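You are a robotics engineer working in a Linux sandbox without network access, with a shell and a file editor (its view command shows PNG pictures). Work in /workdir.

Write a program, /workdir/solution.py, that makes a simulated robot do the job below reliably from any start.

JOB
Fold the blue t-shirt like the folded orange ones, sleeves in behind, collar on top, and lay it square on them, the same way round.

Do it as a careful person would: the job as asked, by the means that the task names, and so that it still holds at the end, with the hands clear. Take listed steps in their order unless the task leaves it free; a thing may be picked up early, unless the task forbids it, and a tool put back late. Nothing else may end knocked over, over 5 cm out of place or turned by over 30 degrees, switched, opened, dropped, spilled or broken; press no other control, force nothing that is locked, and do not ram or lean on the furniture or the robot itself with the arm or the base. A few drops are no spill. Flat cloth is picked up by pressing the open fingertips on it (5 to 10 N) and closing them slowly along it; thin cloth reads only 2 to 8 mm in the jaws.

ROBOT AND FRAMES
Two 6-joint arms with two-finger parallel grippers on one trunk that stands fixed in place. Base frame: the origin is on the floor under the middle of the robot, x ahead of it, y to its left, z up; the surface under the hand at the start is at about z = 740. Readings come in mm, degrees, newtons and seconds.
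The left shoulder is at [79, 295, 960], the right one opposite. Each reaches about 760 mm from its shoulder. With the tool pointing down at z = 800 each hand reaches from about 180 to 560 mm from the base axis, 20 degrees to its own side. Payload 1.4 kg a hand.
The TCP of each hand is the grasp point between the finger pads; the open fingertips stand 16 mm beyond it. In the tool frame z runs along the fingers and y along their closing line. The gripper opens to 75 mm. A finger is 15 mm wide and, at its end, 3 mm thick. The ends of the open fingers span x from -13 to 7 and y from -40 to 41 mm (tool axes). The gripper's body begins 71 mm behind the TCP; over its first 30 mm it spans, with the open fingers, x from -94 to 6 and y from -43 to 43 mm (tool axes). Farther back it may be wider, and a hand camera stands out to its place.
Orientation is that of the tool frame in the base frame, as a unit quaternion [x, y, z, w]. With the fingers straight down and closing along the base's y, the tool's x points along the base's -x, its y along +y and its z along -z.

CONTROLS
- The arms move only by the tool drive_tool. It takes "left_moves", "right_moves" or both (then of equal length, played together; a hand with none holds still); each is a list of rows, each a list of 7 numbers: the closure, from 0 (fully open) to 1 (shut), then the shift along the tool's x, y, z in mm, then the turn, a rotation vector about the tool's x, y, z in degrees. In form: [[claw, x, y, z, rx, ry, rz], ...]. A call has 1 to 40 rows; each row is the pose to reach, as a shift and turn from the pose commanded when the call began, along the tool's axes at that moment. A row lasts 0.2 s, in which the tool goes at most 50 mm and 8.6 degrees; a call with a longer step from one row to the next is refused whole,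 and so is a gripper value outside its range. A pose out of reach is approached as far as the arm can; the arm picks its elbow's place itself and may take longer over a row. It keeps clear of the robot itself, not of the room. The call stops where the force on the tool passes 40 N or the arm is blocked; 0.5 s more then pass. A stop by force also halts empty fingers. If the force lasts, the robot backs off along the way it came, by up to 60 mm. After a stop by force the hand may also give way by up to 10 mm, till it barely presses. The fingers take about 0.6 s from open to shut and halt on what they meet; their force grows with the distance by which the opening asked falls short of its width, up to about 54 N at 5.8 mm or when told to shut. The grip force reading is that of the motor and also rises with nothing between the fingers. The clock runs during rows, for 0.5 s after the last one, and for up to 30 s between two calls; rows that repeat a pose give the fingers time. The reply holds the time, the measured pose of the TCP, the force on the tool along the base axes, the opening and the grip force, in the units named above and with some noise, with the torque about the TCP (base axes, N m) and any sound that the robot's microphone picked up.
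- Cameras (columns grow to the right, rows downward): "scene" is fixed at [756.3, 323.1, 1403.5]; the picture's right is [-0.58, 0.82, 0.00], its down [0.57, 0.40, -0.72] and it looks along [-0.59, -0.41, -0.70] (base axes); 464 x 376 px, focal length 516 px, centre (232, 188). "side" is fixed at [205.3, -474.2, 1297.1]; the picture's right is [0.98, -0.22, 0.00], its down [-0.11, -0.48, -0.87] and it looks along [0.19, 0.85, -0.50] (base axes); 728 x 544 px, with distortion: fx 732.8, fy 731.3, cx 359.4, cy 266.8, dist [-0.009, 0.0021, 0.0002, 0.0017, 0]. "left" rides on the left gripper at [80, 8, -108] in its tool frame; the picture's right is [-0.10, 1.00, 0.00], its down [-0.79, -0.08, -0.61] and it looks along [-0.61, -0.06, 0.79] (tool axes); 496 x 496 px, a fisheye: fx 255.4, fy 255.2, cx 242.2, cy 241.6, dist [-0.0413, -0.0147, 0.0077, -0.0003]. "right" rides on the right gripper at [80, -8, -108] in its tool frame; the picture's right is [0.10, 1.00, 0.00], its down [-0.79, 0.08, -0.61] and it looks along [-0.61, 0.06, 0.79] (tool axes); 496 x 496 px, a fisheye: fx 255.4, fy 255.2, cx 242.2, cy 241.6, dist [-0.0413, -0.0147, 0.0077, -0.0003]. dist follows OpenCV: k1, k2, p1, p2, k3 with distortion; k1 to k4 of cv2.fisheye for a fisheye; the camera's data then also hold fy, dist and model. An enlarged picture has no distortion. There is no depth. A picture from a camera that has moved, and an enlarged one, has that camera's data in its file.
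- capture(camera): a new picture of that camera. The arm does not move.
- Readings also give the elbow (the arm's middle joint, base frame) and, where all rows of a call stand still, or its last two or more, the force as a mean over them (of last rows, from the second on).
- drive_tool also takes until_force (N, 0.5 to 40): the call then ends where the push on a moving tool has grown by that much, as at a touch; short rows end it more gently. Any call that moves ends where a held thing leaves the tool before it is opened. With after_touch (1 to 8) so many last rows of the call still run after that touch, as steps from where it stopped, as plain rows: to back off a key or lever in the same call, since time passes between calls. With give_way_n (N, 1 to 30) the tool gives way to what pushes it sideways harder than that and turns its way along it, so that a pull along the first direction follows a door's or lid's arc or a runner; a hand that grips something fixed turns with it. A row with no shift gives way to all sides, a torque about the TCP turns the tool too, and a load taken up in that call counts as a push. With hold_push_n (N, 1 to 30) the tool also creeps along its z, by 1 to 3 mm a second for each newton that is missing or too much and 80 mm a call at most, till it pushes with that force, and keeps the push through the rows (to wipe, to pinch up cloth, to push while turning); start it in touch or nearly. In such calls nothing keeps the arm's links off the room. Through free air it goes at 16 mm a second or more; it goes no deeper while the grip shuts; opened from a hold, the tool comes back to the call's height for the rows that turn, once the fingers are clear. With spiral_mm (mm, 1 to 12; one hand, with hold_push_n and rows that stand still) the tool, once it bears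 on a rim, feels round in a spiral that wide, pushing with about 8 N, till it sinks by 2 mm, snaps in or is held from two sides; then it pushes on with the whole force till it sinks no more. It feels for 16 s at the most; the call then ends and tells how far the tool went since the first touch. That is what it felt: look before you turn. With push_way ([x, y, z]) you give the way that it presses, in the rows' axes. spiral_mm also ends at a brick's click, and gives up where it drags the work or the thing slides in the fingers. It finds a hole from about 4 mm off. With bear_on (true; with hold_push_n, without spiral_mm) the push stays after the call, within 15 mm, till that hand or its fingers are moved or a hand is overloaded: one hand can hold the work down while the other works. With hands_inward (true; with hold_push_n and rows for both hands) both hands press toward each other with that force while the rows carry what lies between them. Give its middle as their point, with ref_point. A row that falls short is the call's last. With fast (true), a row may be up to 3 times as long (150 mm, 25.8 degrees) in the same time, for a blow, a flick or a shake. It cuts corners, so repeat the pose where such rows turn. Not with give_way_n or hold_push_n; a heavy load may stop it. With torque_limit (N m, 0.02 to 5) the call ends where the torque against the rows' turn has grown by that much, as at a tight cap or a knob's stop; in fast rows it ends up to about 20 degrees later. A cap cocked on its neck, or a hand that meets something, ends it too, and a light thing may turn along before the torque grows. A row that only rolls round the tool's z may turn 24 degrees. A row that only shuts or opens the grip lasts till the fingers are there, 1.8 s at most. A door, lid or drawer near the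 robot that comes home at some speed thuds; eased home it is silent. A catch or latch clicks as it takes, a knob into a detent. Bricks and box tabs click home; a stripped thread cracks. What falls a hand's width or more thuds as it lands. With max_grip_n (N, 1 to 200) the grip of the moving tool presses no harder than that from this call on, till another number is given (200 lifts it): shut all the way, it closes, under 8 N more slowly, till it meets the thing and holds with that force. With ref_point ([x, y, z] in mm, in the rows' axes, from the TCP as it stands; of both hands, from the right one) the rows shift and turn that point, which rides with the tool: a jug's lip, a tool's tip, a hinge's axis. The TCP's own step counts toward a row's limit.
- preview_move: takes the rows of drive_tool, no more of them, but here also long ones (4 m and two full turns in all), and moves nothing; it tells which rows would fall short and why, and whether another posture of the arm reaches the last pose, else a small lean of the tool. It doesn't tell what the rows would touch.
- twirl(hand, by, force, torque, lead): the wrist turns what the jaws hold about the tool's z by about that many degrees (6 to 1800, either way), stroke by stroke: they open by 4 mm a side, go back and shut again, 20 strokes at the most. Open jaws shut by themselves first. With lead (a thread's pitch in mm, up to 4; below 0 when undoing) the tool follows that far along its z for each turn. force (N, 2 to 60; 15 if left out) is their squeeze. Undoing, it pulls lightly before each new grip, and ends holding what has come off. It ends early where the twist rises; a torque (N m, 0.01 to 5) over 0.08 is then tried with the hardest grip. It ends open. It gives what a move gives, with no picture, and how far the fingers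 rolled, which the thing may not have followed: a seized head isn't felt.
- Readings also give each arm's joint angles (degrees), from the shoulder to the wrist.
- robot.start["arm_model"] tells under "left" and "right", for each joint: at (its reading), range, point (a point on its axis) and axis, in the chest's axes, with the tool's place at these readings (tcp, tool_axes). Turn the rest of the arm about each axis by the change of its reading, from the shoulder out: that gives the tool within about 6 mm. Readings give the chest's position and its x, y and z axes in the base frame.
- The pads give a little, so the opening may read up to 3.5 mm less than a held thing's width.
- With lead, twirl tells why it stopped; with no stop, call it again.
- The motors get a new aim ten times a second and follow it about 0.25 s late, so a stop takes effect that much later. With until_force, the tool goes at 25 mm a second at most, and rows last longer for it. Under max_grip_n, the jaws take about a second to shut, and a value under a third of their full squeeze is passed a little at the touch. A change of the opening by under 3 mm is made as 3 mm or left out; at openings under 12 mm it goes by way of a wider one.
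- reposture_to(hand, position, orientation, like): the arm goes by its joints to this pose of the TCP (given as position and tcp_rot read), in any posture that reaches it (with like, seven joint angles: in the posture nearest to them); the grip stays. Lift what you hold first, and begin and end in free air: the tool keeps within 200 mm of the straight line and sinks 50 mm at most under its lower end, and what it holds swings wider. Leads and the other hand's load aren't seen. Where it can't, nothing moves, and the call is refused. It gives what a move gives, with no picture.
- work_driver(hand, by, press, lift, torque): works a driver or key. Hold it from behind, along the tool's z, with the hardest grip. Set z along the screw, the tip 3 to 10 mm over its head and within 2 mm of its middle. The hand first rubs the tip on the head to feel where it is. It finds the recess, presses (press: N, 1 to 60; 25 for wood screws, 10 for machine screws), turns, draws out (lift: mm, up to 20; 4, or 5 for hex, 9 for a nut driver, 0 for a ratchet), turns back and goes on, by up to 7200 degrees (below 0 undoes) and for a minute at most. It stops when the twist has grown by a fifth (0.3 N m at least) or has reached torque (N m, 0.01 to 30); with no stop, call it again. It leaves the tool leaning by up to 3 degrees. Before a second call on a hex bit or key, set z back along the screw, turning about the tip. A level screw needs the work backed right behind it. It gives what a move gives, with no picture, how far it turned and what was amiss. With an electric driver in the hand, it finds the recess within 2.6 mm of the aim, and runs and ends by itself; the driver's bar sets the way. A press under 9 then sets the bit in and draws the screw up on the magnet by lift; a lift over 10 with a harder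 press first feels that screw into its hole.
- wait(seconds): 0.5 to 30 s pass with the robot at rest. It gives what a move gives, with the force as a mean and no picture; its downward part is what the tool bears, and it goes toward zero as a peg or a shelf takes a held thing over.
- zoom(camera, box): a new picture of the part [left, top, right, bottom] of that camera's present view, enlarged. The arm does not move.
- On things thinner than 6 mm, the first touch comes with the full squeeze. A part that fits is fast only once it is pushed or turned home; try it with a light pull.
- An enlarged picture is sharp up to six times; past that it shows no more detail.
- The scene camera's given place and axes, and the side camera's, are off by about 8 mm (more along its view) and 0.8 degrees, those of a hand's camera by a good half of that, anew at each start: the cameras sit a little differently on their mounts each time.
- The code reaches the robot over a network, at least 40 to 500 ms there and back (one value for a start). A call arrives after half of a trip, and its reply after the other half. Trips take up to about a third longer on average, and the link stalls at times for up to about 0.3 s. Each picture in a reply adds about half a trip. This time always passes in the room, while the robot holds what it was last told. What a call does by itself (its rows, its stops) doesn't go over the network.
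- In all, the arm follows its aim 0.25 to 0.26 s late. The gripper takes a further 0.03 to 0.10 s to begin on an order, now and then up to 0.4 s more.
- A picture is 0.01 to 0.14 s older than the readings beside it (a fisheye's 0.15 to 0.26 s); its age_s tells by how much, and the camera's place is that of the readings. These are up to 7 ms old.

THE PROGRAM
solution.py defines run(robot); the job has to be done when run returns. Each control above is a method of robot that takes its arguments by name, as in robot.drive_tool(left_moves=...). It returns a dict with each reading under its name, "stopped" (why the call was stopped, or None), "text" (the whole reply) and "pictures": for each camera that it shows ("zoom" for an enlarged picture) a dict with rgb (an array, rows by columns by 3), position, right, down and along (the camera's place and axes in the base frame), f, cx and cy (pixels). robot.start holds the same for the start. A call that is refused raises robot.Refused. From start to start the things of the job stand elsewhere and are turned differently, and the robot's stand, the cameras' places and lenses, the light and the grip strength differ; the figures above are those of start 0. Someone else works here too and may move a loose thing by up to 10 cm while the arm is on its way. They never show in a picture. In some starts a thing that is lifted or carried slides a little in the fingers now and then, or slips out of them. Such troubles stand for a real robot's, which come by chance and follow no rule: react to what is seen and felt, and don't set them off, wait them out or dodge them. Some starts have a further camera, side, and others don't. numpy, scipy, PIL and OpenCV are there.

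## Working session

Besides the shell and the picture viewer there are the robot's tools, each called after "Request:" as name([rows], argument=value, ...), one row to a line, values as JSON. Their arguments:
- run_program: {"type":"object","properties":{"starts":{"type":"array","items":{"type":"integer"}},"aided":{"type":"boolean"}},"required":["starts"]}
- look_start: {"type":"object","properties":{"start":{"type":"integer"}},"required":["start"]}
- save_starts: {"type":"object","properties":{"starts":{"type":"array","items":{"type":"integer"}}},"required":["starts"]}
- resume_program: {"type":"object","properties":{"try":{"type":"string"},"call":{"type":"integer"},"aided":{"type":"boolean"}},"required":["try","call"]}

Start 0 reads:
time_s: 0.0
left_position: [332.5, 214.6, 977.1]
left_tcp_rot: [0.0, 1.0, 0.0, 0.002]
left_force: [-0.6, 0.3, 0.6]
left_moment: [0.0, -0.01, -0.01]
left_grip_width: 75.1
left_gripper_force: 0.0
left_joint angles: [15.2, 12.0, 0.0, 91.9, 75.9, 90.1, 15.1]
left_elbow: [132.1, 280.2, 1218.0]
right_position: [267.4, -57.8, 977.1]
right_tcp_rot: [-0.001, 1.0, 0.002, 0.004]
right_force: [-1.2, -0.5, 0.7]
right_moment: [-0.02, 0.03, -0.01]
right_grip_width: 75.1
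right_gripper_force: 0.2
right_joint angles: [44.0, 16.6, 0.0, 86.2, 76.9, 90.1, 43.9]
right_elbow: [128.9, -234.0, 1213.0]
chest position: [0.1, 0.1, 960.2]
chest axes: [[1.0, 0.0, 0.0], [0.0, 1.0, 0.0], [0.0, 0.0, 1.0]]
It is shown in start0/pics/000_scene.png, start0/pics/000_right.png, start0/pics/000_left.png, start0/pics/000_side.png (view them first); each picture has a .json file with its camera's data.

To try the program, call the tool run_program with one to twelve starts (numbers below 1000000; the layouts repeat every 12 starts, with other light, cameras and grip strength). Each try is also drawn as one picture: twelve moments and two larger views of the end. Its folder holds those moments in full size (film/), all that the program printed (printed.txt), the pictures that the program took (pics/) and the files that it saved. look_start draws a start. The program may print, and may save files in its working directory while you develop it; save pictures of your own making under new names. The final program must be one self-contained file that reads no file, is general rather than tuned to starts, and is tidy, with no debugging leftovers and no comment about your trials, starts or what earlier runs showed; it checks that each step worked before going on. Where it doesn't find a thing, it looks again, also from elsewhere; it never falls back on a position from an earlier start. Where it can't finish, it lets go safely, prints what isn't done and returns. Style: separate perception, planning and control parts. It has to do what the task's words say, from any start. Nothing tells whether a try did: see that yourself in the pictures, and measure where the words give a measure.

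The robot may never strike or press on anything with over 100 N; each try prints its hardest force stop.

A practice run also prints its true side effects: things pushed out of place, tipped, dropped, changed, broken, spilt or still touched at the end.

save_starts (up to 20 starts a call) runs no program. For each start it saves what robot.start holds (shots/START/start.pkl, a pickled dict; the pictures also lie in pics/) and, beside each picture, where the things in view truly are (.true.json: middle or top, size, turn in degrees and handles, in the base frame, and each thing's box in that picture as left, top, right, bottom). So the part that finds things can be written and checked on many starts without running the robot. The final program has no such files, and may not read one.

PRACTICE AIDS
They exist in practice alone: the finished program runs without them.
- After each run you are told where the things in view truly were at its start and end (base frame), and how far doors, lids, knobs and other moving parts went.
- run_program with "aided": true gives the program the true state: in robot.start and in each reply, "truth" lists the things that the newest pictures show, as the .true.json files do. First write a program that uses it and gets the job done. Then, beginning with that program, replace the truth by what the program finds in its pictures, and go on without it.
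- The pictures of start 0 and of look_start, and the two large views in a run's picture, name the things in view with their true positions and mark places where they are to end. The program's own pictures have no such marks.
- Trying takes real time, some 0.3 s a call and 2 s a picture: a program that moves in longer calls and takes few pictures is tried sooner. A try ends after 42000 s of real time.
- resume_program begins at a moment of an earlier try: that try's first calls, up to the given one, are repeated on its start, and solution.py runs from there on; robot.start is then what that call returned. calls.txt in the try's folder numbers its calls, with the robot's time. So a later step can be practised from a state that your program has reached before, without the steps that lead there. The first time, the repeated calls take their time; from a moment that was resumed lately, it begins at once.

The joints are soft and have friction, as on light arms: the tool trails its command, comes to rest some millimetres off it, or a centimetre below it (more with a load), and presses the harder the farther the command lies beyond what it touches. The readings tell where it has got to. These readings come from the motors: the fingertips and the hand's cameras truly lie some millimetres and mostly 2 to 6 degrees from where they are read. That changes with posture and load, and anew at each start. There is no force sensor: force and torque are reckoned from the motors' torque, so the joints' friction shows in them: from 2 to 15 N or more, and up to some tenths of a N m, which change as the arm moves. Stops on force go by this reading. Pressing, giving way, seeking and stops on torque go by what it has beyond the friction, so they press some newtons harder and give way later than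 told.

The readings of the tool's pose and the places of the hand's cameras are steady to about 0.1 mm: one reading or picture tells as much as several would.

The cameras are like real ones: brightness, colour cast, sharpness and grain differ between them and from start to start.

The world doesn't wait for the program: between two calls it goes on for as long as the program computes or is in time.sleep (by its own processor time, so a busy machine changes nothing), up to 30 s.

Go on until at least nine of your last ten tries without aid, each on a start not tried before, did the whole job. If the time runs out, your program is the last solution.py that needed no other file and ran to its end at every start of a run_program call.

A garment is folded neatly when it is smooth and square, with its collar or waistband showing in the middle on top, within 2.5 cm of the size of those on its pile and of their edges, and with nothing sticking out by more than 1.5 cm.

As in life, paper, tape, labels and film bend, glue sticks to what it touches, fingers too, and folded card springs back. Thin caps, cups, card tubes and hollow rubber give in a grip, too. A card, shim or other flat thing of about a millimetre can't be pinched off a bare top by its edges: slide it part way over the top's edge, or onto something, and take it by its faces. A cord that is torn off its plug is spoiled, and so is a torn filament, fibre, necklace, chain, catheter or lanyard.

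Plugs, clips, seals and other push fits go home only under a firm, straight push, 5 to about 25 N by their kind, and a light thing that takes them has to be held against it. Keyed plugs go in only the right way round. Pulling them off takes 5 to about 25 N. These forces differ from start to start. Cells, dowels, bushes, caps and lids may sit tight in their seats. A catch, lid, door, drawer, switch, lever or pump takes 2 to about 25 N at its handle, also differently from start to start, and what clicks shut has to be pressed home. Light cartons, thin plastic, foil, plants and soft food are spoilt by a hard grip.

```bash
cd /workdir; ls -laR . | head -50; cat start0/pics/*.json; nproc; free -g; python3 -V; pip list 2>/dev/null
```

```text
.:
total 16
drwxr-xr-x  4 agent agent 4096 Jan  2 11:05 .
drwxr-xr-x 22 root  root  4096 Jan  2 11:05 ..
drwxr-xr-x  2 agent agent 4096 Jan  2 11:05 pics
drwxr-xr-x  3 agent agent 4096 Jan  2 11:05 start0

./pics:
total 8
drwxr-xr-x 2 agent agent 4096 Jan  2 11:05 .
drwxr-xr-x 4 agent agent 4096 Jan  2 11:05 ..

./start0:
total 12
drwxr-xr-x 3 agent agent 4096 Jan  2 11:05 .
drwxr-xr-x 4 agent agent 4096 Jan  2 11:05 ..
drwxr-xr-x 2 agent agent 4096 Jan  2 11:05 pics

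./start0/pics:
total 1300
drwxr-xr-x 2 agent agent   4096 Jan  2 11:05 .
drwxr-xr-x 3 agent agent   4096 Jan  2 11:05 ..
-rw-r--r-- 1 agent agent    275 Jan  1  1970 000_left.json
-rw-r--r-- 1 agent agent 279551 Jan  1  1970 000_left.png
-rw-r--r-- 1 agent agent    273 Jan  1  1970 000_right.json
-rw-r--r-- 1 agent agent 275100 Jan  1  1970 000_right.png
-rw-r--r-- 1 agent agent    193 Jan  1  1970 000_scene.json
-rw-r--r-- 1 agent agent 273855 Jan  1  1970 000_scene.png
-rw-r--r-- 1 agent agent    271 Jan  1  1970 000_side.json
-rw-r--r-- 1 agent agent 469446 Jan  1  1970 000_side.png
{"position": [252.0, 221.8, 1085.0], "right": [0.0977, 0.9952, 0.0006], "down": [0.7825, -0.0771, 0.6178], "along": [0.6148, -0.0599, -0.7864], "f": 255.4, "cx": 242.2, "cy": 241.6, "fy": 255.2, "dist": [-0.0413, -0.0147, 0.0077, -0.0003], "model": "fisheye", "age_s": 0.227}{"position": [185.6, -67.0, 1083.0], "right": [-0.0999, 0.995, 0.0021], "down": [0.7811, 0.0771, 0.6197], "along": [0.6164, 0.0636, -0.7848], "f": 255.4, "cx": 242.2, "cy": 241.6, "fy": 255.2, "dist": [-0.0413, -0.0147, 0.0077, -0.0003], "model": "fisheye", "age_s": 0.234}{"position": [756.3, 323.1, 1403.5], "right": [-0.5768, 0.8169, 0.0], "down": [0.569, 0.4018, -0.7175], "along": [-0.5861, -0.4139, -0.6965], "f": 516.5, "cx": 232.0, "cy": 188.0, "age_s": 0.1}{"position": [205.3, -474.2, 1297.1], "right": [0.9755, -0.22, 0.0], "down": [-0.1093, -0.4847, -0.8678], "along": [0.1909, 0.8466, -0.4969], "f": 732.8, "cx": 359.4, "cy": 266.8, "fy": 731.3, "dist": [-0.009, 0.0021, 0.0002, 0.0017, 0], "model": "radial", "age_s": 0.05}2
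               total        used        free      shared  buff/cache   available
Mem:               3           0           3           0           0           3
Swap:              0           0           0
Python 3.13.15
```

View /workdir/start0/pics/000_scene.png

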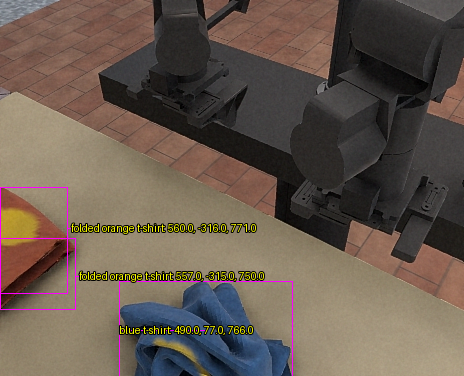

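View /workdir/start0/pics/000_side.png

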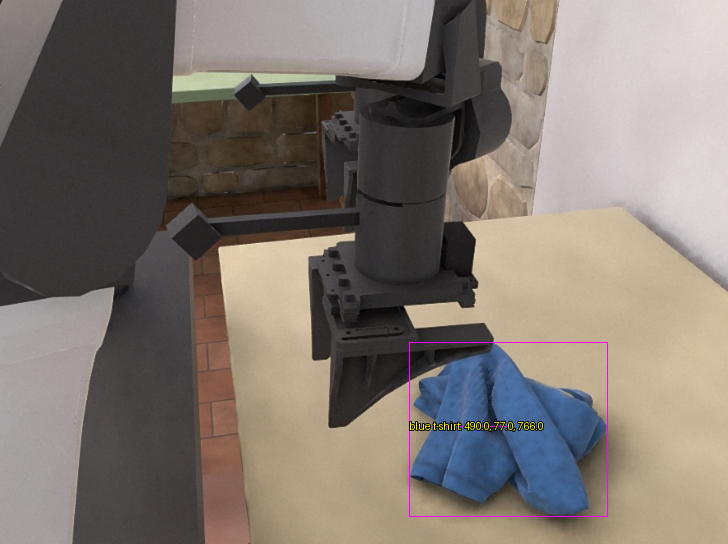

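View /workdir/start0/pics/000_left.png

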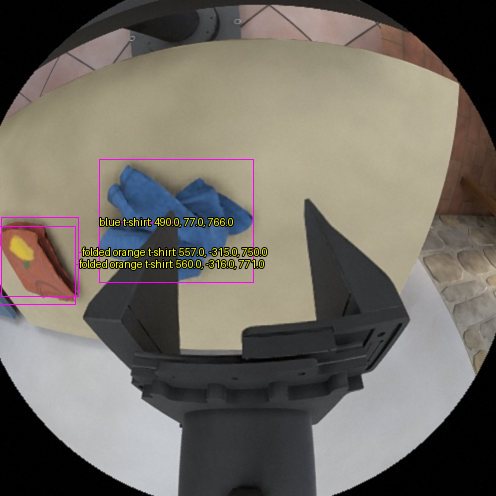

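View /workdir/start0/pics/000_right.png

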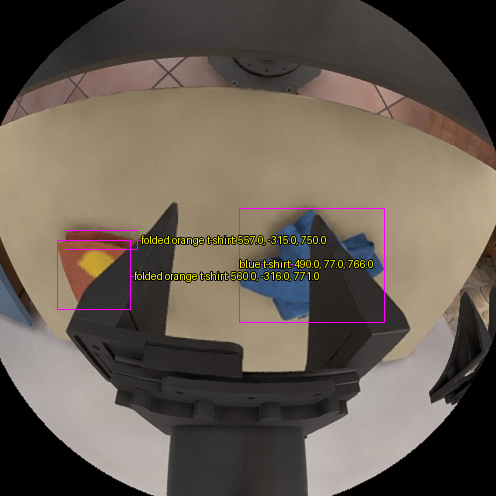

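Request:
save_starts(starts=[0,1,2,3,4,5,6,7,8,9,10,11,12,13,14,15,16,17,18,19])

```text
shots/0: start.pkl, pics/000_scene.true.json, pics/000_right.true.json, pics/000_left.true.json, pics/000_side.true.json
shots/1: start.pkl, pics/000_scene.true.json, pics/000_right.true.json, pics/000_left.true.json, pics/000_side.true.json
shots/2: start.pkl, pics/000_scene.true.json, pics/000_right.true.json, pics/000_left.true.json, pics/000_side.true.json
shots/3: start.pkl, pics/000_scene.true.json, pics/000_right.true.json, pics/000_left.true.json, pics/000_side.true.json
shots/4: start.pkl, pics/000_scene.true.json, pics/000_right.true.json, pics/000_left.true.json, pics/000_side.true.json
shots/5: start.pkl, pics/000_scene.true.json, pics/000_right.true.json, pics/000_left.true.json, pics/000_side.true.json
shots/6: start.pkl, pics/000_scene.true.json, pics/000_right.true.json, pics/000_left.true.json, pics/000_side.true.json
shots/7: start.pkl, pics/000_scene.true.json, pics/000_right.true.json, pics/000_left.true.json, pics/000_side.true.json
shots/8: start.pkl, pics/000_scene.true.json, pics/000_right.true.json, pics/000_left.true.json, pics/000_side.true.json
shots/9: start.pkl, pics/000_scene.true.json, pics/000_right.true.json, pics/000_left.true.json, pics/000_side.true.json
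shots/10: start.pkl, pics/000_scene.true.json, pics/000_right.true.json, pics/000_left.true.json, pics/000_side.true.json
shots/11: start.pkl, pics/000_scene.true.json, pics/000_right.true.json, pics/000_left.true.json, pics/000_side.true.json
shots/12: start.pkl, pics/000_scene.true.json, pics/000_right.true.json, pics/000_left.true.json, pics/000_side.true.json
shots/13: start.pkl, pics/000_scene.true.json, pics/000_right.true.json, pics/000_left.true.json, pics/000_side.true.json
shots/14: start.pkl, pics/000_scene.true.json, pics/000_right.true.json, pics/000_left.true.json, pics/000_side.true.json
shots/15: start.pkl, pics/000_scene.true.json, pics/000_right.true.json, pics/000_left.true.json, pics/000_side.true.json
shots/16: start.pkl, pics/000_scene.true.json, pics/000_right.true.json, pics/000_left.true.json, pics/000_side.true.json
shots/17: start.pkl, pics/000_scene.true.json, pics/000_right.true.json, pics/000_left.true.json, pics/000_side.true.json
shots/18: start.pkl, pics/000_scene.true.json, pics/000_right.true.json, pics/000_left.true.json, pics/000_side.true.json
shots/19: start.pkl, pics/000_scene.true.json, pics/000_right.true.json, pics/000_left.true.json, pics/000_side.true.json
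```

Request:
look_start(start=1)

```text
time_s: 0.0
left_position: [337.7, 204.4, 976.8]
left_tcp_rot: [0.0, 1.0, -0.004, 0.001]
left_force: [-0.3, 1.2, -0.1]
left_moment: [0.04, -0.03, 0.0]
left_grip_width: 75.1
left_gripper_force: 0.0
left_joint angles: [16.3, 13.7, 0.0, 90.0, 76.2, 89.6, 16.4]
left_elbow: [139.2, 277.1, 1217.0]
right_position: [267.0, -52.2, 977.3]
right_tcp_rot: [-0.001, 1.0, 0.005, -0.001]
right_force: [-0.1, 0.1, -0.4]
right_moment: [0.0, 0.03, -0.01]
right_grip_width: 75.1
right_gripper_force: 0.0
right_joint angles: [44.4, 17.5, 0.0, 85.0, 77.2, 89.5, 44.3]
right_elbow: [130.9, -231.0, 1211.9]
chest position: [0.1, 0.1, 959.9]
chest axes: [[1.0, -0.0004, 0.0], [0.0004, 1.0, 0.0], [0.0, 0.0, 1.0]]
pictures: runs/002_start1/pics/000_scene.png, runs/002_start1/pics/000_right.png, runs/002_start1/pics/000_left.png, runs/002_start1/pics/000_side.png
```

```bash
cd /workdir; cat shots/0/pics/*.true.json; echo; python3 -c "
import pickle
s=pickle.load(open('shots/0/start.pkl','rb'))
for k,v in s.items():
    if k!='pictures': print(k,':',v)
for k,v in s['pictures'].items(): print(k,{a:(b if a!='rgb' else b.shape) for a,b in v.items()})
"; python3 -c "
import numpy,scipy,cv2,PIL; print(numpy.__version__,scipy.__version__,cv2.__version__,PIL.__version__)"; python3 -c "help('modules')" 2>/dev/null | tail -80; which gcc g++ cc clang tcc rustc; lscpu | head -40
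```

```text
{"time_s": 0.0, "things": [{"name": "blue t-shirt", "centre": [490.0, 77.0, 766.0], "corners": [[499.0, -56.0, 769.0], [604.0, 113.0, 743.0], [475.0, 226.0, 748.0], [366.0, 42.0, 745.0]], "top_z": 820.0, "own_corners": [[435.0, 53.0, 746.0], [461.0, 101.0, 742.0], [500.0, 44.0, 741.0], [486.0, 223.0, 747.0]], "lies_open": 0.2, "neck": [529.0, 116.0, 742.0], "box": [99, 159, 253, 282]}, {"name": "folded orange t-shirt", "centre": [560.0, -316.0, 771.0], "size": [215.0, 244.0, 21.0], "yaw": -92.0, "tilt": 0, "foot_top_z": [761.0, 781.0], "box": [-3, 226, 75, 304]}, {"name": "folded orange t-shirt", "centre": [557.0, -315.0, 750.0], "size": [215.0, 244.0, 21.0], "yaw": -95.0, "tilt": 0, "foot_top_z": [738.0, 762.0], "box": [1, 217, 78, 296]}]}{"time_s": 0.0, "things": [{"name": "blue t-shirt", "centre": [490.0, 77.0, 766.0], "corners": [[499.0, -56.0, 769.0], [604.0, 113.0, 743.0], [475.0, 226.0, 748.0], [366.0, 42.0, 745.0]], "top_z": 820.0, "own_corners": [[435.0, 53.0, 746.0], [461.0, 101.0, 742.0], [500.0, 44.0, 741.0], [486.0, 223.0, 747.0]], "lies_open": 0.2, "neck": [529.0, 116.0, 742.0], "box": [239, 208, 384, 322]}, {"name": "folded orange t-shirt", "centre": [560.0, -316.0, 771.0], "size": [215.0, 244.0, 21.0], "yaw": -92.0, "tilt": 0, "foot_top_z": [761.0, 781.0], "box": [57, 240, 130, 309]}, {"name": "folded orange t-shirt", "centre": [557.0, -315.0, 750.0], "size": [215.0, 244.0, 21.0], "yaw": -95.0, "tilt": 0, "foot_top_z": [738.0, 762.0], "box": [65, 230, 137, 249]}]}{"time_s": 0.0, "things": [{"name": "blue t-shirt", "centre": [490.0, 77.0, 766.0], "corners": [[499.0, -56.0, 769.0], [604.0, 113.0, 743.0], [475.0, 226.0, 748.0], [366.0, 42.0, 745.0]], "top_z": 820.0, "own_corners": [[435.0, 53.0, 746.0], [461.0, 101.0, 742.0], [500.0, 44.0, 741.0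], [486.0, 223.0, 747.0]], "lies_open": 0.2, "neck": [529.0, 116.0, 742.0], "box": [119, 281, 292, 376]}, {"name": "folded orange t-shirt", "centre": [560.0, -316.0, 771.0], "size": [215.0, 244.0, 21.0], "yaw": -92.0, "tilt": 0, "foot_top_z": [761.0, 781.0], "box": [0, 187, 67, 293]}, {"name": "folded orange t-shirt", "centre": [557.0, -315.0, 750.0], "size": [215.0, 244.0, 21.0], "yaw": -95.0, "tilt": 0, "foot_top_z": [738.0, 762.0], "box": [0, 238, 75, 309]}]}{"time_s": 0.0, "things": [{"name": "blue t-shirt", "centre": [490.0, 77.0, 766.0], "corners": [[499.0, -56.0, 769.0], [604.0, 113.0, 743.0], [475.0, 226.0, 748.0], [366.0, 42.0, 745.0]], "top_z": 820.0, "own_corners": [[435.0, 53.0, 746.0], [461.0, 101.0, 742.0], [500.0, 44.0, 741.0], [486.0, 223.0, 747.0]], "lies_open": 0.2, "neck": [529.0, 116.0, 742.0], "box": [409, 342, 607, 516]}, {"name": "folded orange t-shirt", "centre": [560.0, -316.0, 771.0], "size": [215.0, 244.0, 21.0], "yaw": -92.0, "tilt": 0, "foot_top_z": [761.0, 781.0]}, {"name": "folded orange t-shirt", "centre": [557.0, -315.0, 750.0], "size": [215.0, 244.0, 21.0], "yaw": -95.0, "tilt": 0, "foot_top_z": [738.0, 762.0]}]}
stopped : None
text : time_s: 0.0
left_position: [332.5, 214.6, 977.1]
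left_tcp_rot: [0.0, 1.0, 0.0, 0.002]
left_force: [-0.6, 0.3, 0.6]
left_moment: [0.0, -0.01, -0.01]
left_grip_width: 75.1
left_gripper_force: 0.0
left_joint angles: [15.2, 12.0, 0.0, 91.9, 75.9, 90.1, 15.1]
left_elbow: [132.1, 280.2, 1218.0]
right_position: [267.4, -57.8, 977.1]
right_tcp_rot: [-0.001, 1.0, 0.002, 0.004]
right_force: [-1.2, -0.5, 0.7]
right_moment: [-0.02, 0.03, -0.01]
right_grip_width: 75.1
right_gripper_force: 0.2
right_joint angles: [44.0, 16.6, 0.0, 86.2, 76.9, 90.1, 43.9]
right_elbow: [128.9, -234.0, 1213.0]
chest position: [0.1, 0.1, 960.2]
chest axes: [[1.0, 0.0, 0.0], [0.0, 1.0, 0.0], [0.0, 0.0, 1.0]]
time_s : 0.0
left_position : [332.5, 214.6, 977.1]
left_tcp_rot : [0.0, 1.0, 0.0, 0.002]
left_force : [-0.6, 0.3, 0.6]
left_moment : [0.0, -0.01, -0.01]
left_grip_width : 75.1
left_gripper_force : 0.0
left_joint angles : [15.2, 12.0, 0.0, 91.9, 75.9, 90.1, 15.1]
left_elbow : [132.1, 280.2, 1218.0]
right_position : [267.4, -57.8, 977.1]
right_tcp_rot : [-0.001, 1.0, 0.002, 0.004]
right_force : [-1.2, -0.5, 0.7]
right_moment : [-0.02, 0.03, -0.01]
right_grip_width : 75.1
right_gripper_force : 0.2
right_joint angles : [44.0, 16.6, 0.0, 86.2, 76.9, 90.1, 43.9]
right_elbow : [128.9, -234.0, 1213.0]
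chest position : [0.1, 0.1, 960.2]
chest axes : [[1.0, 0.0, 0.0], [0.0, 1.0, 0.0], [0.0, 0.0, 1.0]]
arm_model : {'left': {'at': [15.16, 11.97, 0.0, 91.94, 75.87, 90.1, 15.14], 'range': [[-148.0, 173.0], [-88.0, 118.0], [0.0, 0.0], [2.0, 175.0], [-88.0, 88.0], [2.0, 178.0], [-118.0, 118.0]], 'point': [[60.0, 300.0, -40.9], [79.3, 294.7, 0.0], [79.3, 294.7, 0.0], [132.2, 280.4, 258.3], [375.6, 214.4, 257.6], [414.0, 204.1, 183.7], [376.0, 214.4, 148.3]], 'axis': [[0.0, 0.0, -1.0], [0.2616, 0.9652, 0.0], [0.0, 0.0, 0.0], [0.2616, 0.9652, 0.0], [0.2616, 0.9652, 0.0], [0.9652, -0.2616, 0.0038], [-0.0041, -0.0007, 1.0]], 'slides': [False, False, False, False, False, False, False], 'tcp': [332.6, 214.5, 17.1], 'tool_axes': [[-1.0, 0.0004, -0.0041], [0.0004, 1.0, 0.0007], [0.0041, 0.0007, -1.0]]}, 'right': {'at': [43.98, 16.56, 0.0, 86.16, 76.88, 90.09, 43.87], 'range': [[-148.0, 173.0], [-88.0, 118.0], [0.0, 0.0], [2.0, 175.0], [-88.0, 88.0], [2.0, 178.0], [-118.0, 118.0]], 'point': [[60.0, -300.0, -40.9], [74.4, -286.1, 0.0], [74.4, -286.1, 0.0], [128.5, -233.8, 253.0], [310.0, -58.7, 257.6], [338.8, -30.9, 183.9], [310.6, -58.2, 148.3]], 'axis': [[0.0, 0.0, 1.0], [-0.6944, 0.7196, 0.0], [0.0, 0.0, 0.0], [-0.6944, 0.7196, 0.0], [-0.6944, 0.7196, 0.0], [-0.7195, -0.6944, -0.007], [0.0062, 0.0038, -1.0]], 'slides': [False, False, False, False, False, False, False], 'tcp': [267.4, -57.8, 17.1], 'tool_axes': [[-1.0, -0.002, -0.0062], [-0.002, 1.0, 0.0038], [0.0062, 0.0038, -1.0]]}}
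scene {'position': array([ 756.3,  323.1, 1403.5]), 'right': array([-0.5768,  0.8169,  0.    ]), 'down': array([ 0.569 ,  0.4018, -0.7175]), 'along': array([-0.5861, -0.4139, -0.6965]), 'f': 516.5, 'cx': 232.0, 'cy': 188.0, 'age_s': 0.1, 'rgb': (376, 464, 3)}
right {'position': array([ 185.6,  -67. , 1083. ]), 'right': array([-0.0999,  0.995 ,  0.0021]), 'down': array([0.7811, 0.0771, 0.6197]), 'along': array([ 0.6164,  0.0636, -0.7848]), 'f': 255.4, 'cx': 242.2, 'cy': 241.6, 'fy': 255.2, 'dist': array([-0.0413, -0.0147,  0.0077, -0.0003]), 'model': 'fisheye', 'age_s': 0.234, 'rgb': (496, 496, 3)}
left {'position': array([ 252. ,  221.8, 1085. ]), 'right': array([9.770e-02, 9.952e-01, 6.000e-04]), 'down': array([ 0.7825, -0.0771,  0.6178]), 'along': array([ 0.6148, -0.0599, -0.7864]), 'f': 255.4, 'cx': 242.2, 'cy': 241.6, 'fy': 255.2, 'dist': array([-0.0413, -0.0147,  0.0077, -0.0003]), 'model': 'fisheye', 'age_s': 0.227, 'rgb': (496, 496, 3)}
side {'position': array([ 205.3, -474.2, 1297.1]), 'right': array([ 0.9755, -0.22  ,  0.    ]), 'down': array([-0.1093, -0.4847, -0.8678]), 'along': array([ 0.1909,  0.8466, -0.4969]), 'f': 732.8, 'cx': 359.4, 'cy': 266.8, 'fy': 731.3, 'dist': array([-0.009 ,  0.0021,  0.0002,  0.0017,  0.    ]), 'model': 'radial', 'age_s': 0.05, 'rgb': (544, 728, 3)}
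2.3.5 1.16.1 4.12.0 12.3.0
__future__          _string             fileinput           resource
__hello__           _strptime           fnmatch             rlcompleter
__phello__          _struct             fractions           robot_link
_abc                _suggestions        fsspec              runpy
_aix_support        _symtable           ftplib              sched
_android_support    _sysconfig          functools           scipy
_apple_support      _sysconfigdata__linux_x86_64-linux-gnu gc                  secrets
_ast                _testbuffer         genericpath         select
_asyncio            _testcapi           getopt              selectors
_bisect             _testclinic         getpass             shelve
_blake2             _testclinic_limited gettext             shlex
_bz2                _testexternalinspection glfw                shutil
_codecs             _testimportmultiple glob                signal
_codecs_cn          _testinternalcapi   graphlib            site
_codecs_hk          _testlimitedcapi    grp                 smtplib
_codecs_iso2022     _testmultiphase     gzip                socket
_codecs_jp          _testsinglephase    hashlib             socketserver
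_codecs_kr          _thread             heapq               sqlite3
_codecs_tw          _threading_local    hmac                sre_compile
_collections        _tokenize           html                sre_constants
_collections_abc    _tracemalloc        http                sre_parse
_colorize           _typing             idlelib             ssl
_compat_pickle      _uuid               imaplib             stat
_compression        _warnings           importlib           statistics
_contextvars        _weakref            importlib_resources string
_csv                _weakrefset         inspect             stringprep
_ctypes             _xxtestfuzz         io                  struct
_ctypes_test        _zoneinfo           ipaddress           subprocess
_curses             abc                 itertools           symtable
_curses_panel       absl                json                sys
_datetime           antigravity         keyword             sysconfig
_dbm                argparse            linecache           syslog
_decimal            array               locale              tabnanny
_elementtree        ast                 logging             tarfile
_functools          asyncio             lzma                tempfile
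_gdbm               atexit              mailbox             termios
_hashlib            base64              marshal             test
_heapq              bdb                 math                textwrap
_imp                binascii            mimetypes           this
_interpchannels     bisect              mmap                threading
_interpqueues       builtins            modulefinder        time
_interpreters       bz2                 mujoco              timeit
_io                 cProfile            multiprocessing     tkinter
_ios_support        calendar            netrc               token
_json               cmath               ntpath              tokenize
_locale             cmd                 nturl2path          tomllib
_lsprof             code                numbers             trace
_lzma               codecs              numpy               traceback
_markupbase         codeop              opcode              tracemalloc
_md5                collections         operator            tty
_multibytecodec     colorsys            optparse            turtle
_multiprocessing    compileall          os                  turtledemo
_opcode             concurrent          pathlib             types
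_opcode_metadata    configparser        pdb                 typing
_operator           contextlib          pickle              typing_extensions
_osx_support        contextvars         pickletools         unicodedata
_pickle             copy                pkgutil             unittest
_posixshmem         copyreg             platform            urllib
_posixsubprocess    csv                 plistlib            uuid
_py_abc             ctypes              poplib              venv
_pydatetime         curses              posix               warnings
_pydecimal          cv2                 posixpath           wave
_pyio               dataclasses         pprint              weakref
_pylong             datetime            profile             webbrowser
_pyrepl             dbm                 pstats              wsgiref
_queue              decimal             pty                 xml
_random             difflib             pwd                 xmlrpc
_sha1               dis                 py_compile          xxlimited
_sha2               doctest             pyclbr              xxlimited_35
_sha3               email               pydoc               xxsubtype
_signal             encodings           pydoc_data          zipapp
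_sitebuiltins       ensurepip           pyexpat             zipfile
_socket             enum                queue               zipimport
_sqlite3            errno               quopri              zipp
_sre                etils               random              zlib
_ssl                faulthandler        re                  zoneinfo

Enter any module name to get more help.  Or, type "modules spam" to search
for modules whose name or summary contain the string "spam".
which: no gcc in (/usr/local/sbin:/usr/local/bin:/usr/sbin:/usr/bin:/sbin:/bin)
which: no g++ in (/usr/local/sbin:/usr/local/bin:/usr/sbin:/usr/bin:/sbin:/bin)
which: no cc in (/usr/local/sbin:/usr/local/bin:/usr/sbin:/usr/bin:/sbin:/bin)
which: no clang in (/usr/local/sbin:/usr/local/bin:/usr/sbin:/usr/bin:/sbin:/bin)
which: no tcc in (/usr/local/sbin:/usr/local/bin:/usr/sbin:/usr/bin:/sbin:/bin)
which: no rustc in (/usr/local/sbin:/usr/local/bin:/usr/sbin:/usr/bin:/sbin:/bin)
bash: lscpu: command not found
```

```bash
cd /workdir; mkdir -p dev; cat > dev/sheet.py <<'E'
import pickle,numpy as np,cv2,json,glob
for cam in ['scene','left','right','side']:
    ims=[]
    for i in range(12):
        s=pickle.load(open(f'shots/{i}/start.pkl','rb'))
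        im=s['pictures'][cam]['rgb'][...,::-1].copy() if cam in s['pictures'] else np.zeros((400,400,3),np.uint8)
        im=cv2.resize(im,(464,int(464*(376/464 if cam=='scene' else 1 if cam!='side' else .75))))
        cv2.putText(im,str(i),(5,25),0,1,(0,255,0),2)
        ims.append(im)
    cv2.imwrite(f'dev/sheet_{cam}.png',np.vstack([np.hstack(ims[r*4:r*4+4]) for r in range(3)]))
for i in range(20):
    T={}
    for f in glob.glob(f'shots/{i}/pics/*.true.json'):
        j=json.load(open(f))
        for t in (j if isinstance(j,list) else j.get('things',[])):
            t=dict(t);t.pop('box',None)
            T[json.dumps(t)]=1
    print(i)
    for t in sorted(T): print('   ',t)
E
python3 dev/sheet.py
```

```text
0
    {"name": "blue t-shirt", "centre": [490.0, 77.0, 766.0], "corners": [[499.0, -56.0, 769.0], [604.0, 113.0, 743.0], [475.0, 226.0, 748.0], [366.0, 42.0, 745.0]], "top_z": 820.0, "own_corners": [[435.0, 53.0, 746.0], [461.0, 101.0, 742.0], [500.0, 44.0, 741.0], [486.0, 223.0, 747.0]], "lies_open": 0.2, "neck": [529.0, 116.0, 742.0]}
    {"name": "folded orange t-shirt", "centre": [557.0, -315.0, 750.0], "size": [215.0, 244.0, 21.0], "yaw": -95.0, "tilt": 0, "foot_top_z": [738.0, 762.0]}
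    {"name": "folded orange t-shirt", "centre": [560.0, -316.0, 771.0], "size": [215.0, 244.0, 21.0], "yaw": -92.0, "tilt": 0, "foot_top_z": [761.0, 781.0]}
1
    {"name": "blue t-shirt", "centre": [498.0, 130.0, 766.0], "corners": [[499.0, -4.0, 770.0], [615.0, 159.0, 743.0], [492.0, 279.0, 748.0], [373.0, 102.0, 745.0]], "top_z": 820.0, "own_corners": [[442.0, 109.0, 746.0], [471.0, 155.0, 742.0], [507.0, 96.0, 741.0], [504.0, 276.0, 747.0]], "lies_open": 0.2, "neck": [540.0, 166.0, 742.0]}
    {"name": "folded orange t-shirt", "centre": [450.0, -367.0, 750.0], "size": [215.0, 244.0, 21.0], "yaw": -83.0, "tilt": 0, "foot_top_z": [738.0, 762.0]}
    {"name": "folded orange t-shirt", "centre": [450.0, -377.0, 771.0], "size": [215.0, 244.0, 21.0], "yaw": -80.0, "tilt": 0, "foot_top_z": [761.0, 781.0]}
2
    {"name": "blue t-shirt", "centre": [445.0, -49.0, 766.0], "corners": [[402.0, -176.0, 770.0], [565.0, -60.0, 743.0], [489.0, 94.0, 748.0], [318.0, -34.0, 745.0]], "top_z": 820.0, "own_corners": [[386.0, -50.0, 746.0], [428.0, -17.0, 742.0], [442.0, -84.0, 741.0], [498.0, 87.0, 747.0]], "lies_open": 0.2, "neck": [497.0, -29.0, 742.0]}
    {"name": "folded orange t-shirt", "centre": [492.0, -409.0, 750.0], "size": [215.0, 244.0, 21.0], "yaw": -110.0, "tilt": 0, "foot_top_z": [738.0, 762.0]}
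    {"name": "folded orange t-shirt", "centre": [494.0, -412.0, 771.0], "size": [215.0, 244.0, 21.0], "yaw": -107.0, "tilt": 0, "foot_top_z": [761.0, 781.0]}
3
    {"name": "blue t-shirt", "centre": [553.0, 35.0, 766.0], "corners": [[599.0, -91.0, 769.0], [652.0, 102.0, 743.0], [496.0, 173.0, 748.0], [444.0, -34.0, 745.0]], "top_z": 820.0, "own_corners": [[507.0, -4.0, 746.0], [518.0, 49.0, 742.0], [572.0, 6.0, 741.0], [508.0, 174.0, 747.0]], "lies_open": 0.2, "neck": [580.0, 83.0, 742.0]}
    {"name": "folded orange t-shirt", "centre": [441.0, -320.0, 750.0], "size": [215.0, 244.0, 21.0], "yaw": -96.0, "tilt": 0, "foot_top_z": [738.0, 762.0]}
    {"name": "folded orange t-shirt", "centre": [443.0, -321.0, 771.0], "size": [215.0, 244.0, 21.0], "yaw": -93.0, "tilt": 0, "foot_top_z": [761.0, 781.0]}
4
    {"name": "blue t-shirt", "centre": [459.0, -356.0, 766.0], "corners": [[337.0, -409.0, 770.0], [532.0, -452.0, 743.0], [595.0, -292.0, 748.0], [385.0, -251.0, 745.0]], "top_z": 820.0, "own_corners": [[419.0, -313.0, 746.0], [472.0, -321.0, 742.0], [431.0, -377.0, 741.0], [596.0, -305.0, 747.0]], "lies_open": 0.2, "neck": [509.0, -381.0, 742.0]}
    {"name": "folded orange t-shirt", "centre": [141.0, -578.0, 771.0], "size": [215.0, 244.0, 21.0], "yaw": -158.0, "tilt": 0, "foot_top_z": [761.0, 781.0]}
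    {"name": "folded orange t-shirt", "centre": [146.0, -572.0, 750.0], "size": [215.0, 244.0, 21.0], "yaw": -161.0, "tilt": 0, "foot_top_z": [738.0, 762.0]}
5
    {"name": "blue t-shirt", "centre": [392.0, 265.0, 766.0], "corners": [[510.0, 202.0, 769.0], [422.0, 381.0, 743.0], [257.0, 331.0, 748.0], [356.0, 141.0, 745.0]], "top_z": 820.0, "own_corners": [[383.0, 206.0, 746.0], [357.0, 253.0, 742.0], [425.0, 256.0, 741.0], [266.0, 339.0, 747.0]], "lies_open": 0.2, "neck": [380.0, 319.0, 742.0]}
    {"name": "folded orange t-shirt", "centre": [609.0, 73.0, 750.0], "size": [215.0, 244.0, 21.0], "yaw": -61.0, "tilt": 0, "foot_top_z": [738.0, 762.0]}
    {"name": "folded orange t-shirt", "centre": [611.0, 74.0, 771.0], "size": [215.0, 244.0, 21.0], "yaw": -58.0, "tilt": 0, "foot_top_z": [761.0, 781.0]}
6
    {"name": "blue t-shirt", "centre": [551.0, -87.0, 766.0], "corners": [[566.0, -220.0, 770.0], [664.0, -45.0, 743.0], [529.0, 61.0, 748.0], [429.0, -127.0, 745.0]], "top_z": 820.0, "own_corners": [[498.0, -113.0, 746.0], [521.0, -65.0, 742.0], [563.0, -120.0, 741.0], [541.0, 59.0, 747.0]], "lies_open": 0.2, "neck": [589.0, -46.0, 742.0]}
7
    {"name": "blue t-shirt", "centre": [427.0, 49.0, 766.0], "corners": [[440.0, -84.0, 770.0], [540.0, 89.0, 743.0], [407.0, 197.0, 748.0], [304.0, 10.0, 745.0]], "top_z": 820.0, "own_corners": [[373.0, 24.0, 746.0], [397.0, 72.0, 742.0], [438.0, 16.0, 741.0], [419.0, 195.0, 747.0]], "lies_open": 0.2, "neck": [465.0, 89.0, 742.0]}
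    {"name": "folded orange t-shirt", "centre": [415.0, -426.0, 750.0], "size": [215.0, 244.0, 21.0], "yaw": -106.0, "tilt": 0, "foot_top_z": [738.0, 762.0]}
    {"name": "folded orange t-shirt", "centre": [416.0, -426.0, 771.0], "size": [215.0, 244.0, 21.0], "yaw": -103.0, "tilt": 0, "foot_top_z": [761.0, 781.0]}
8
    {"name": "blue t-shirt", "centre": [281.0, -335.0, 766.0], "corners": [[165.0, -402.0, 769.0], [365.0, -420.0, 743.0], [407.0, -254.0, 748.0], [194.0, -239.0, 745.0]], "top_z": 820.0, "own_corners": [[235.0, -296.0, 746.0], [289.0, -298.0, 742.0], [256.0, -359.0, 741.0], [410.0, -266.0, 747.0]], "lies_open": 0.2, "neck": [333.0, -352.0, 742.0]}
    {"name": "folded orange t-shirt", "centre": [109.0, -698.0, 771.0], "size": [215.0, 244.0, 21.0], "yaw": -122.0, "tilt": 0, "foot_top_z": [761.0, 781.0]}
9
    {"name": "blue t-shirt", "centre": [520.0, 70.0, 766.0], "corners": [[487.0, -60.0, 770.0], [640.0, 69.0, 743.0], [551.0, 216.0, 748.0], [391.0, 75.0, 745.0]], "top_z": 820.0, "own_corners": [[461.0, 64.0, 746.0], [500.0, 101.0, 742.0], [520.0, 35.0, 741.0], [562.0, 210.0, 747.0]], "lies_open": 0.2, "neck": [570.0, 95.0, 742.0]}
    {"name": "folded orange t-shirt", "centre": [511.0, -345.0, 750.0], "size": [215.0, 244.0, 21.0], "yaw": -116.0, "tilt": 0, "foot_top_z": [738.0, 762.0]}
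    {"name": "folded orange t-shirt", "centre": [512.0, -353.0, 771.0], "size": [215.0, 244.0, 21.0], "yaw": -114.0, "tilt": 0, "foot_top_z": [761.0, 781.0]}
10
    {"name": "blue t-shirt", "centre": [499.0, 90.0, 766.0], "corners": [[548.0, -35.0, 770.0], [597.0, 159.0, 743.0], [439.0, 227.0, 748.0], [392.0, 19.0, 745.0]], "top_z": 820.0, "own_corners": [[454.0, 50.0, 746.0], [464.0, 103.0, 742.0], [519.0, 61.0, 741.0], [452.0, 228.0, 747.0]], "lies_open": 0.2, "neck": [525.0, 139.0, 742.0]}
    {"name": "folded orange t-shirt", "centre": [466.0, -327.0, 750.0], "size": [215.0, 244.0, 21.0], "yaw": -68.0, "tilt": 0, "foot_top_z": [738.0, 762.0]}
    {"name": "folded orange t-shirt", "centre": [469.0, -330.0, 771.0], "size": [215.0, 244.0, 21.0], "yaw": -65.0, "tilt": 0, "foot_top_z": [761.0, 781.0]}
11
    {"name": "blue t-shirt", "centre": [500.0, 82.0, 766.0], "corners": [[512.0, -51.0, 770.0], [614.0, 121.0, 743.0], [481.0, 231.0, 748.0], [377.0, 44.0, 745.0]], "top_z": 820.0, "own_corners": [[446.0, 57.0, 746.0], [470.0, 105.0, 742.0], [511.0, 49.0, 741.0], [493.0, 228.0, 747.0]], "lies_open": 0.2, "neck": [539.0, 122.0, 742.0]}
    {"name": "folded orange t-shirt", "centre": [568.0, -286.0, 750.0], "size": [215.0, 244.0, 21.0], "yaw": -114.0, "tilt": 0, "foot_top_z": [738.0, 762.0]}
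    {"name": "folded orange t-shirt", "centre": [569.0, -292.0, 771.0], "size": [215.0, 244.0, 21.0], "yaw": -111.0, "tilt": 0, "foot_top_z": [761.0, 781.0]}
12
    {"name": "blue t-shirt", "centre": [490.0, 77.0, 766.0], "corners": [[499.0, -57.0, 769.0], [604.0, 113.0, 743.0], [475.0, 226.0, 748.0], [366.0, 42.0, 745.0]], "top_z": 820.0, "own_corners": [[435.0, 53.0, 746.0], [461.0, 100.0, 742.0], [500.0, 44.0, 741.0], [487.0, 223.0, 747.0]], "lies_open": 0.2, "neck": [529.0, 116.0, 742.0]}
13
    {"name": "blue t-shirt", "centre": [498.0, 130.0, 766.0], "corners": [[499.0, -4.0, 770.0], [615.0, 159.0, 743.0], [492.0, 279.0, 748.0], [373.0, 102.0, 745.0]], "top_z": 820.0, "own_corners": [[442.0, 109.0, 746.0], [471.0, 155.0, 742.0], [507.0, 96.0, 741.0], [504.0, 276.0, 747.0]], "lies_open": 0.2, "neck": [540.0, 166.0, 742.0]}
    {"name": "folded orange t-shirt", "centre": [450.0, -367.0, 750.0], "size": [215.0, 244.0, 21.0], "yaw": -83.0, "tilt": 0, "foot_top_z": [738.0, 762.0]}
    {"name": "folded orange t-shirt", "centre": [450.0, -377.0, 771.0], "size": [215.0, 244.0, 21.0], "yaw": -80.0, "tilt": 0, "foot_top_z": [761.0, 781.0]}
14
    {"name": "blue t-shirt", "centre": [445.0, -49.0, 766.0], "corners": [[402.0, -176.0, 770.0], [565.0, -60.0, 743.0], [489.0, 94.0, 748.0], [318.0, -34.0, 745.0]], "top_z": 820.0, "own_corners": [[386.0, -50.0, 746.0], [428.0, -17.0, 742.0], [442.0, -84.0, 741.0], [498.0, 87.0, 747.0]], "lies_open": 0.2, "neck": [497.0, -29.0, 742.0]}
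    {"name": "folded orange t-shirt", "centre": [492.0, -409.0, 750.0], "size": [215.0, 244.0, 21.0], "yaw": -110.0, "tilt": 0, "foot_top_z": [738.0, 762.0]}
    {"name": "folded orange t-shirt", "centre": [494.0, -412.0, 771.0], "size": [215.0, 244.0, 21.0], "yaw": -107.0, "tilt": 0, "foot_top_z": [761.0, 781.0]}
15
    {"name": "blue t-shirt", "centre": [553.0, 35.0, 766.0], "corners": [[599.0, -91.0, 769.0], [652.0, 102.0, 743.0], [496.0, 173.0, 748.0], [444.0, -34.0, 745.0]], "top_z": 820.0, "own_corners": [[507.0, -4.0, 746.0], [518.0, 49.0, 742.0], [572.0, 6.0, 741.0], [508.0, 174.0, 747.0]], "lies_open": 0.2, "neck": [580.0, 83.0, 742.0]}
    {"name": "folded orange t-shirt", "centre": [441.0, -320.0, 750.0], "size": [215.0, 244.0, 21.0], "yaw": -96.0, "tilt": 0, "foot_top_z": [738.0, 762.0]}
    {"name": "folded orange t-shirt", "centre": [443.0, -320.0, 771.0], "size": [215.0, 244.0, 21.0], "yaw": -93.0, "tilt": 0, "foot_top_z": [761.0, 781.0]}
16
    {"name": "blue t-shirt", "centre": [459.0, -356.0, 766.0], "corners": [[337.0, -409.0, 770.0], [532.0, -452.0, 743.0], [595.0, -292.0, 748.0], [385.0, -251.0, 745.0]], "top_z": 820.0, "own_corners": [[419.0, -313.0, 746.0], [472.0, -321.0, 742.0], [431.0, -377.0, 741.0], [596.0, -305.0, 747.0]], "lies_open": 0.2, "neck": [509.0, -381.0, 742.0]}
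    {"name": "folded orange t-shirt", "centre": [141.0, -578.0, 771.0], "size": [215.0, 244.0, 21.0], "yaw": -158.0, "tilt": 0, "foot_top_z": [761.0, 781.0]}
    {"name": "folded orange t-shirt", "centre": [146.0, -572.0, 750.0], "size": [215.0, 244.0, 21.0], "yaw": -161.0, "tilt": 0, "foot_top_z": [738.0, 762.0]}
17
    {"name": "blue t-shirt", "centre": [392.0, 265.0, 766.0], "corners": [[510.0, 202.0, 769.0], [422.0, 381.0, 743.0], [257.0, 331.0, 748.0], [356.0, 141.0, 745.0]], "top_z": 820.0, "own_corners": [[383.0, 206.0, 746.0], [357.0, 253.0, 742.0], [425.0, 256.0, 741.0], [266.0, 339.0, 747.0]], "lies_open": 0.2, "neck": [380.0, 319.0, 742.0]}
    {"name": "folded orange t-shirt", "centre": [609.0, 73.0, 750.0], "size": [215.0, 244.0, 21.0], "yaw": -61.0, "tilt": 0, "foot_top_z": [738.0, 762.0]}
    {"name": "folded orange t-shirt", "centre": [611.0, 74.0, 771.0], "size": [215.0, 244.0, 21.0], "yaw": -58.0, "tilt": 0, "foot_top_z": [761.0, 781.0]}
18
    {"name": "blue t-shirt", "centre": [551.0, -87.0, 766.0], "corners": [[566.0, -220.0, 770.0], [664.0, -45.0, 743.0], [529.0, 61.0, 748.0], [429.0, -127.0, 745.0]], "top_z": 820.0, "own_corners": [[498.0, -113.0, 746.0], [521.0, -65.0, 742.0], [563.0, -120.0, 741.0], [541.0, 59.0, 747.0]], "lies_open": 0.2, "neck": [589.0, -46.0, 742.0]}
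    {"name": "folded orange t-shirt", "centre": [534.0, -460.0, 750.0], "size": [215.0, 244.0, 21.0], "yaw": -108.0, "tilt": 0, "foot_top_z": [738.0, 762.0]}
    {"name": "folded orange t-shirt", "centre": [536.0, -462.0, 771.0], "size": [215.0, 244.0, 21.0], "yaw": -105.0, "tilt": 0, "foot_top_z": [761.0, 781.0]}
19
    {"name": "blue t-shirt", "centre": [427.0, 49.0, 766.0], "corners": [[440.0, -84.0, 770.0], [540.0, 89.0, 743.0], [407.0, 197.0, 748.0], [304.0, 10.0, 745.0]], "top_z": 820.0, "own_corners": [[373.0, 24.0, 746.0], [397.0, 72.0, 742.0], [438.0, 16.0, 741.0], [419.0, 195.0, 747.0]], "lies_open": 0.2, "neck": [465.0, 89.0, 742.0]}
    {"name": "folded orange t-shirt", "centre": [415.0, -426.0, 750.0], "size": [215.0, 244.0, 21.0], "yaw": -106.0, "tilt": 0, "foot_top_z": [738.0, 762.0]}
    {"name": "folded orange t-shirt", "centre": [416.0, -426.0, 771.0], "size": [215.0, 244.0, 21.0], "yaw": -103.0, "tilt": 0, "foot_top_z": [761.0, 781.0]}
```

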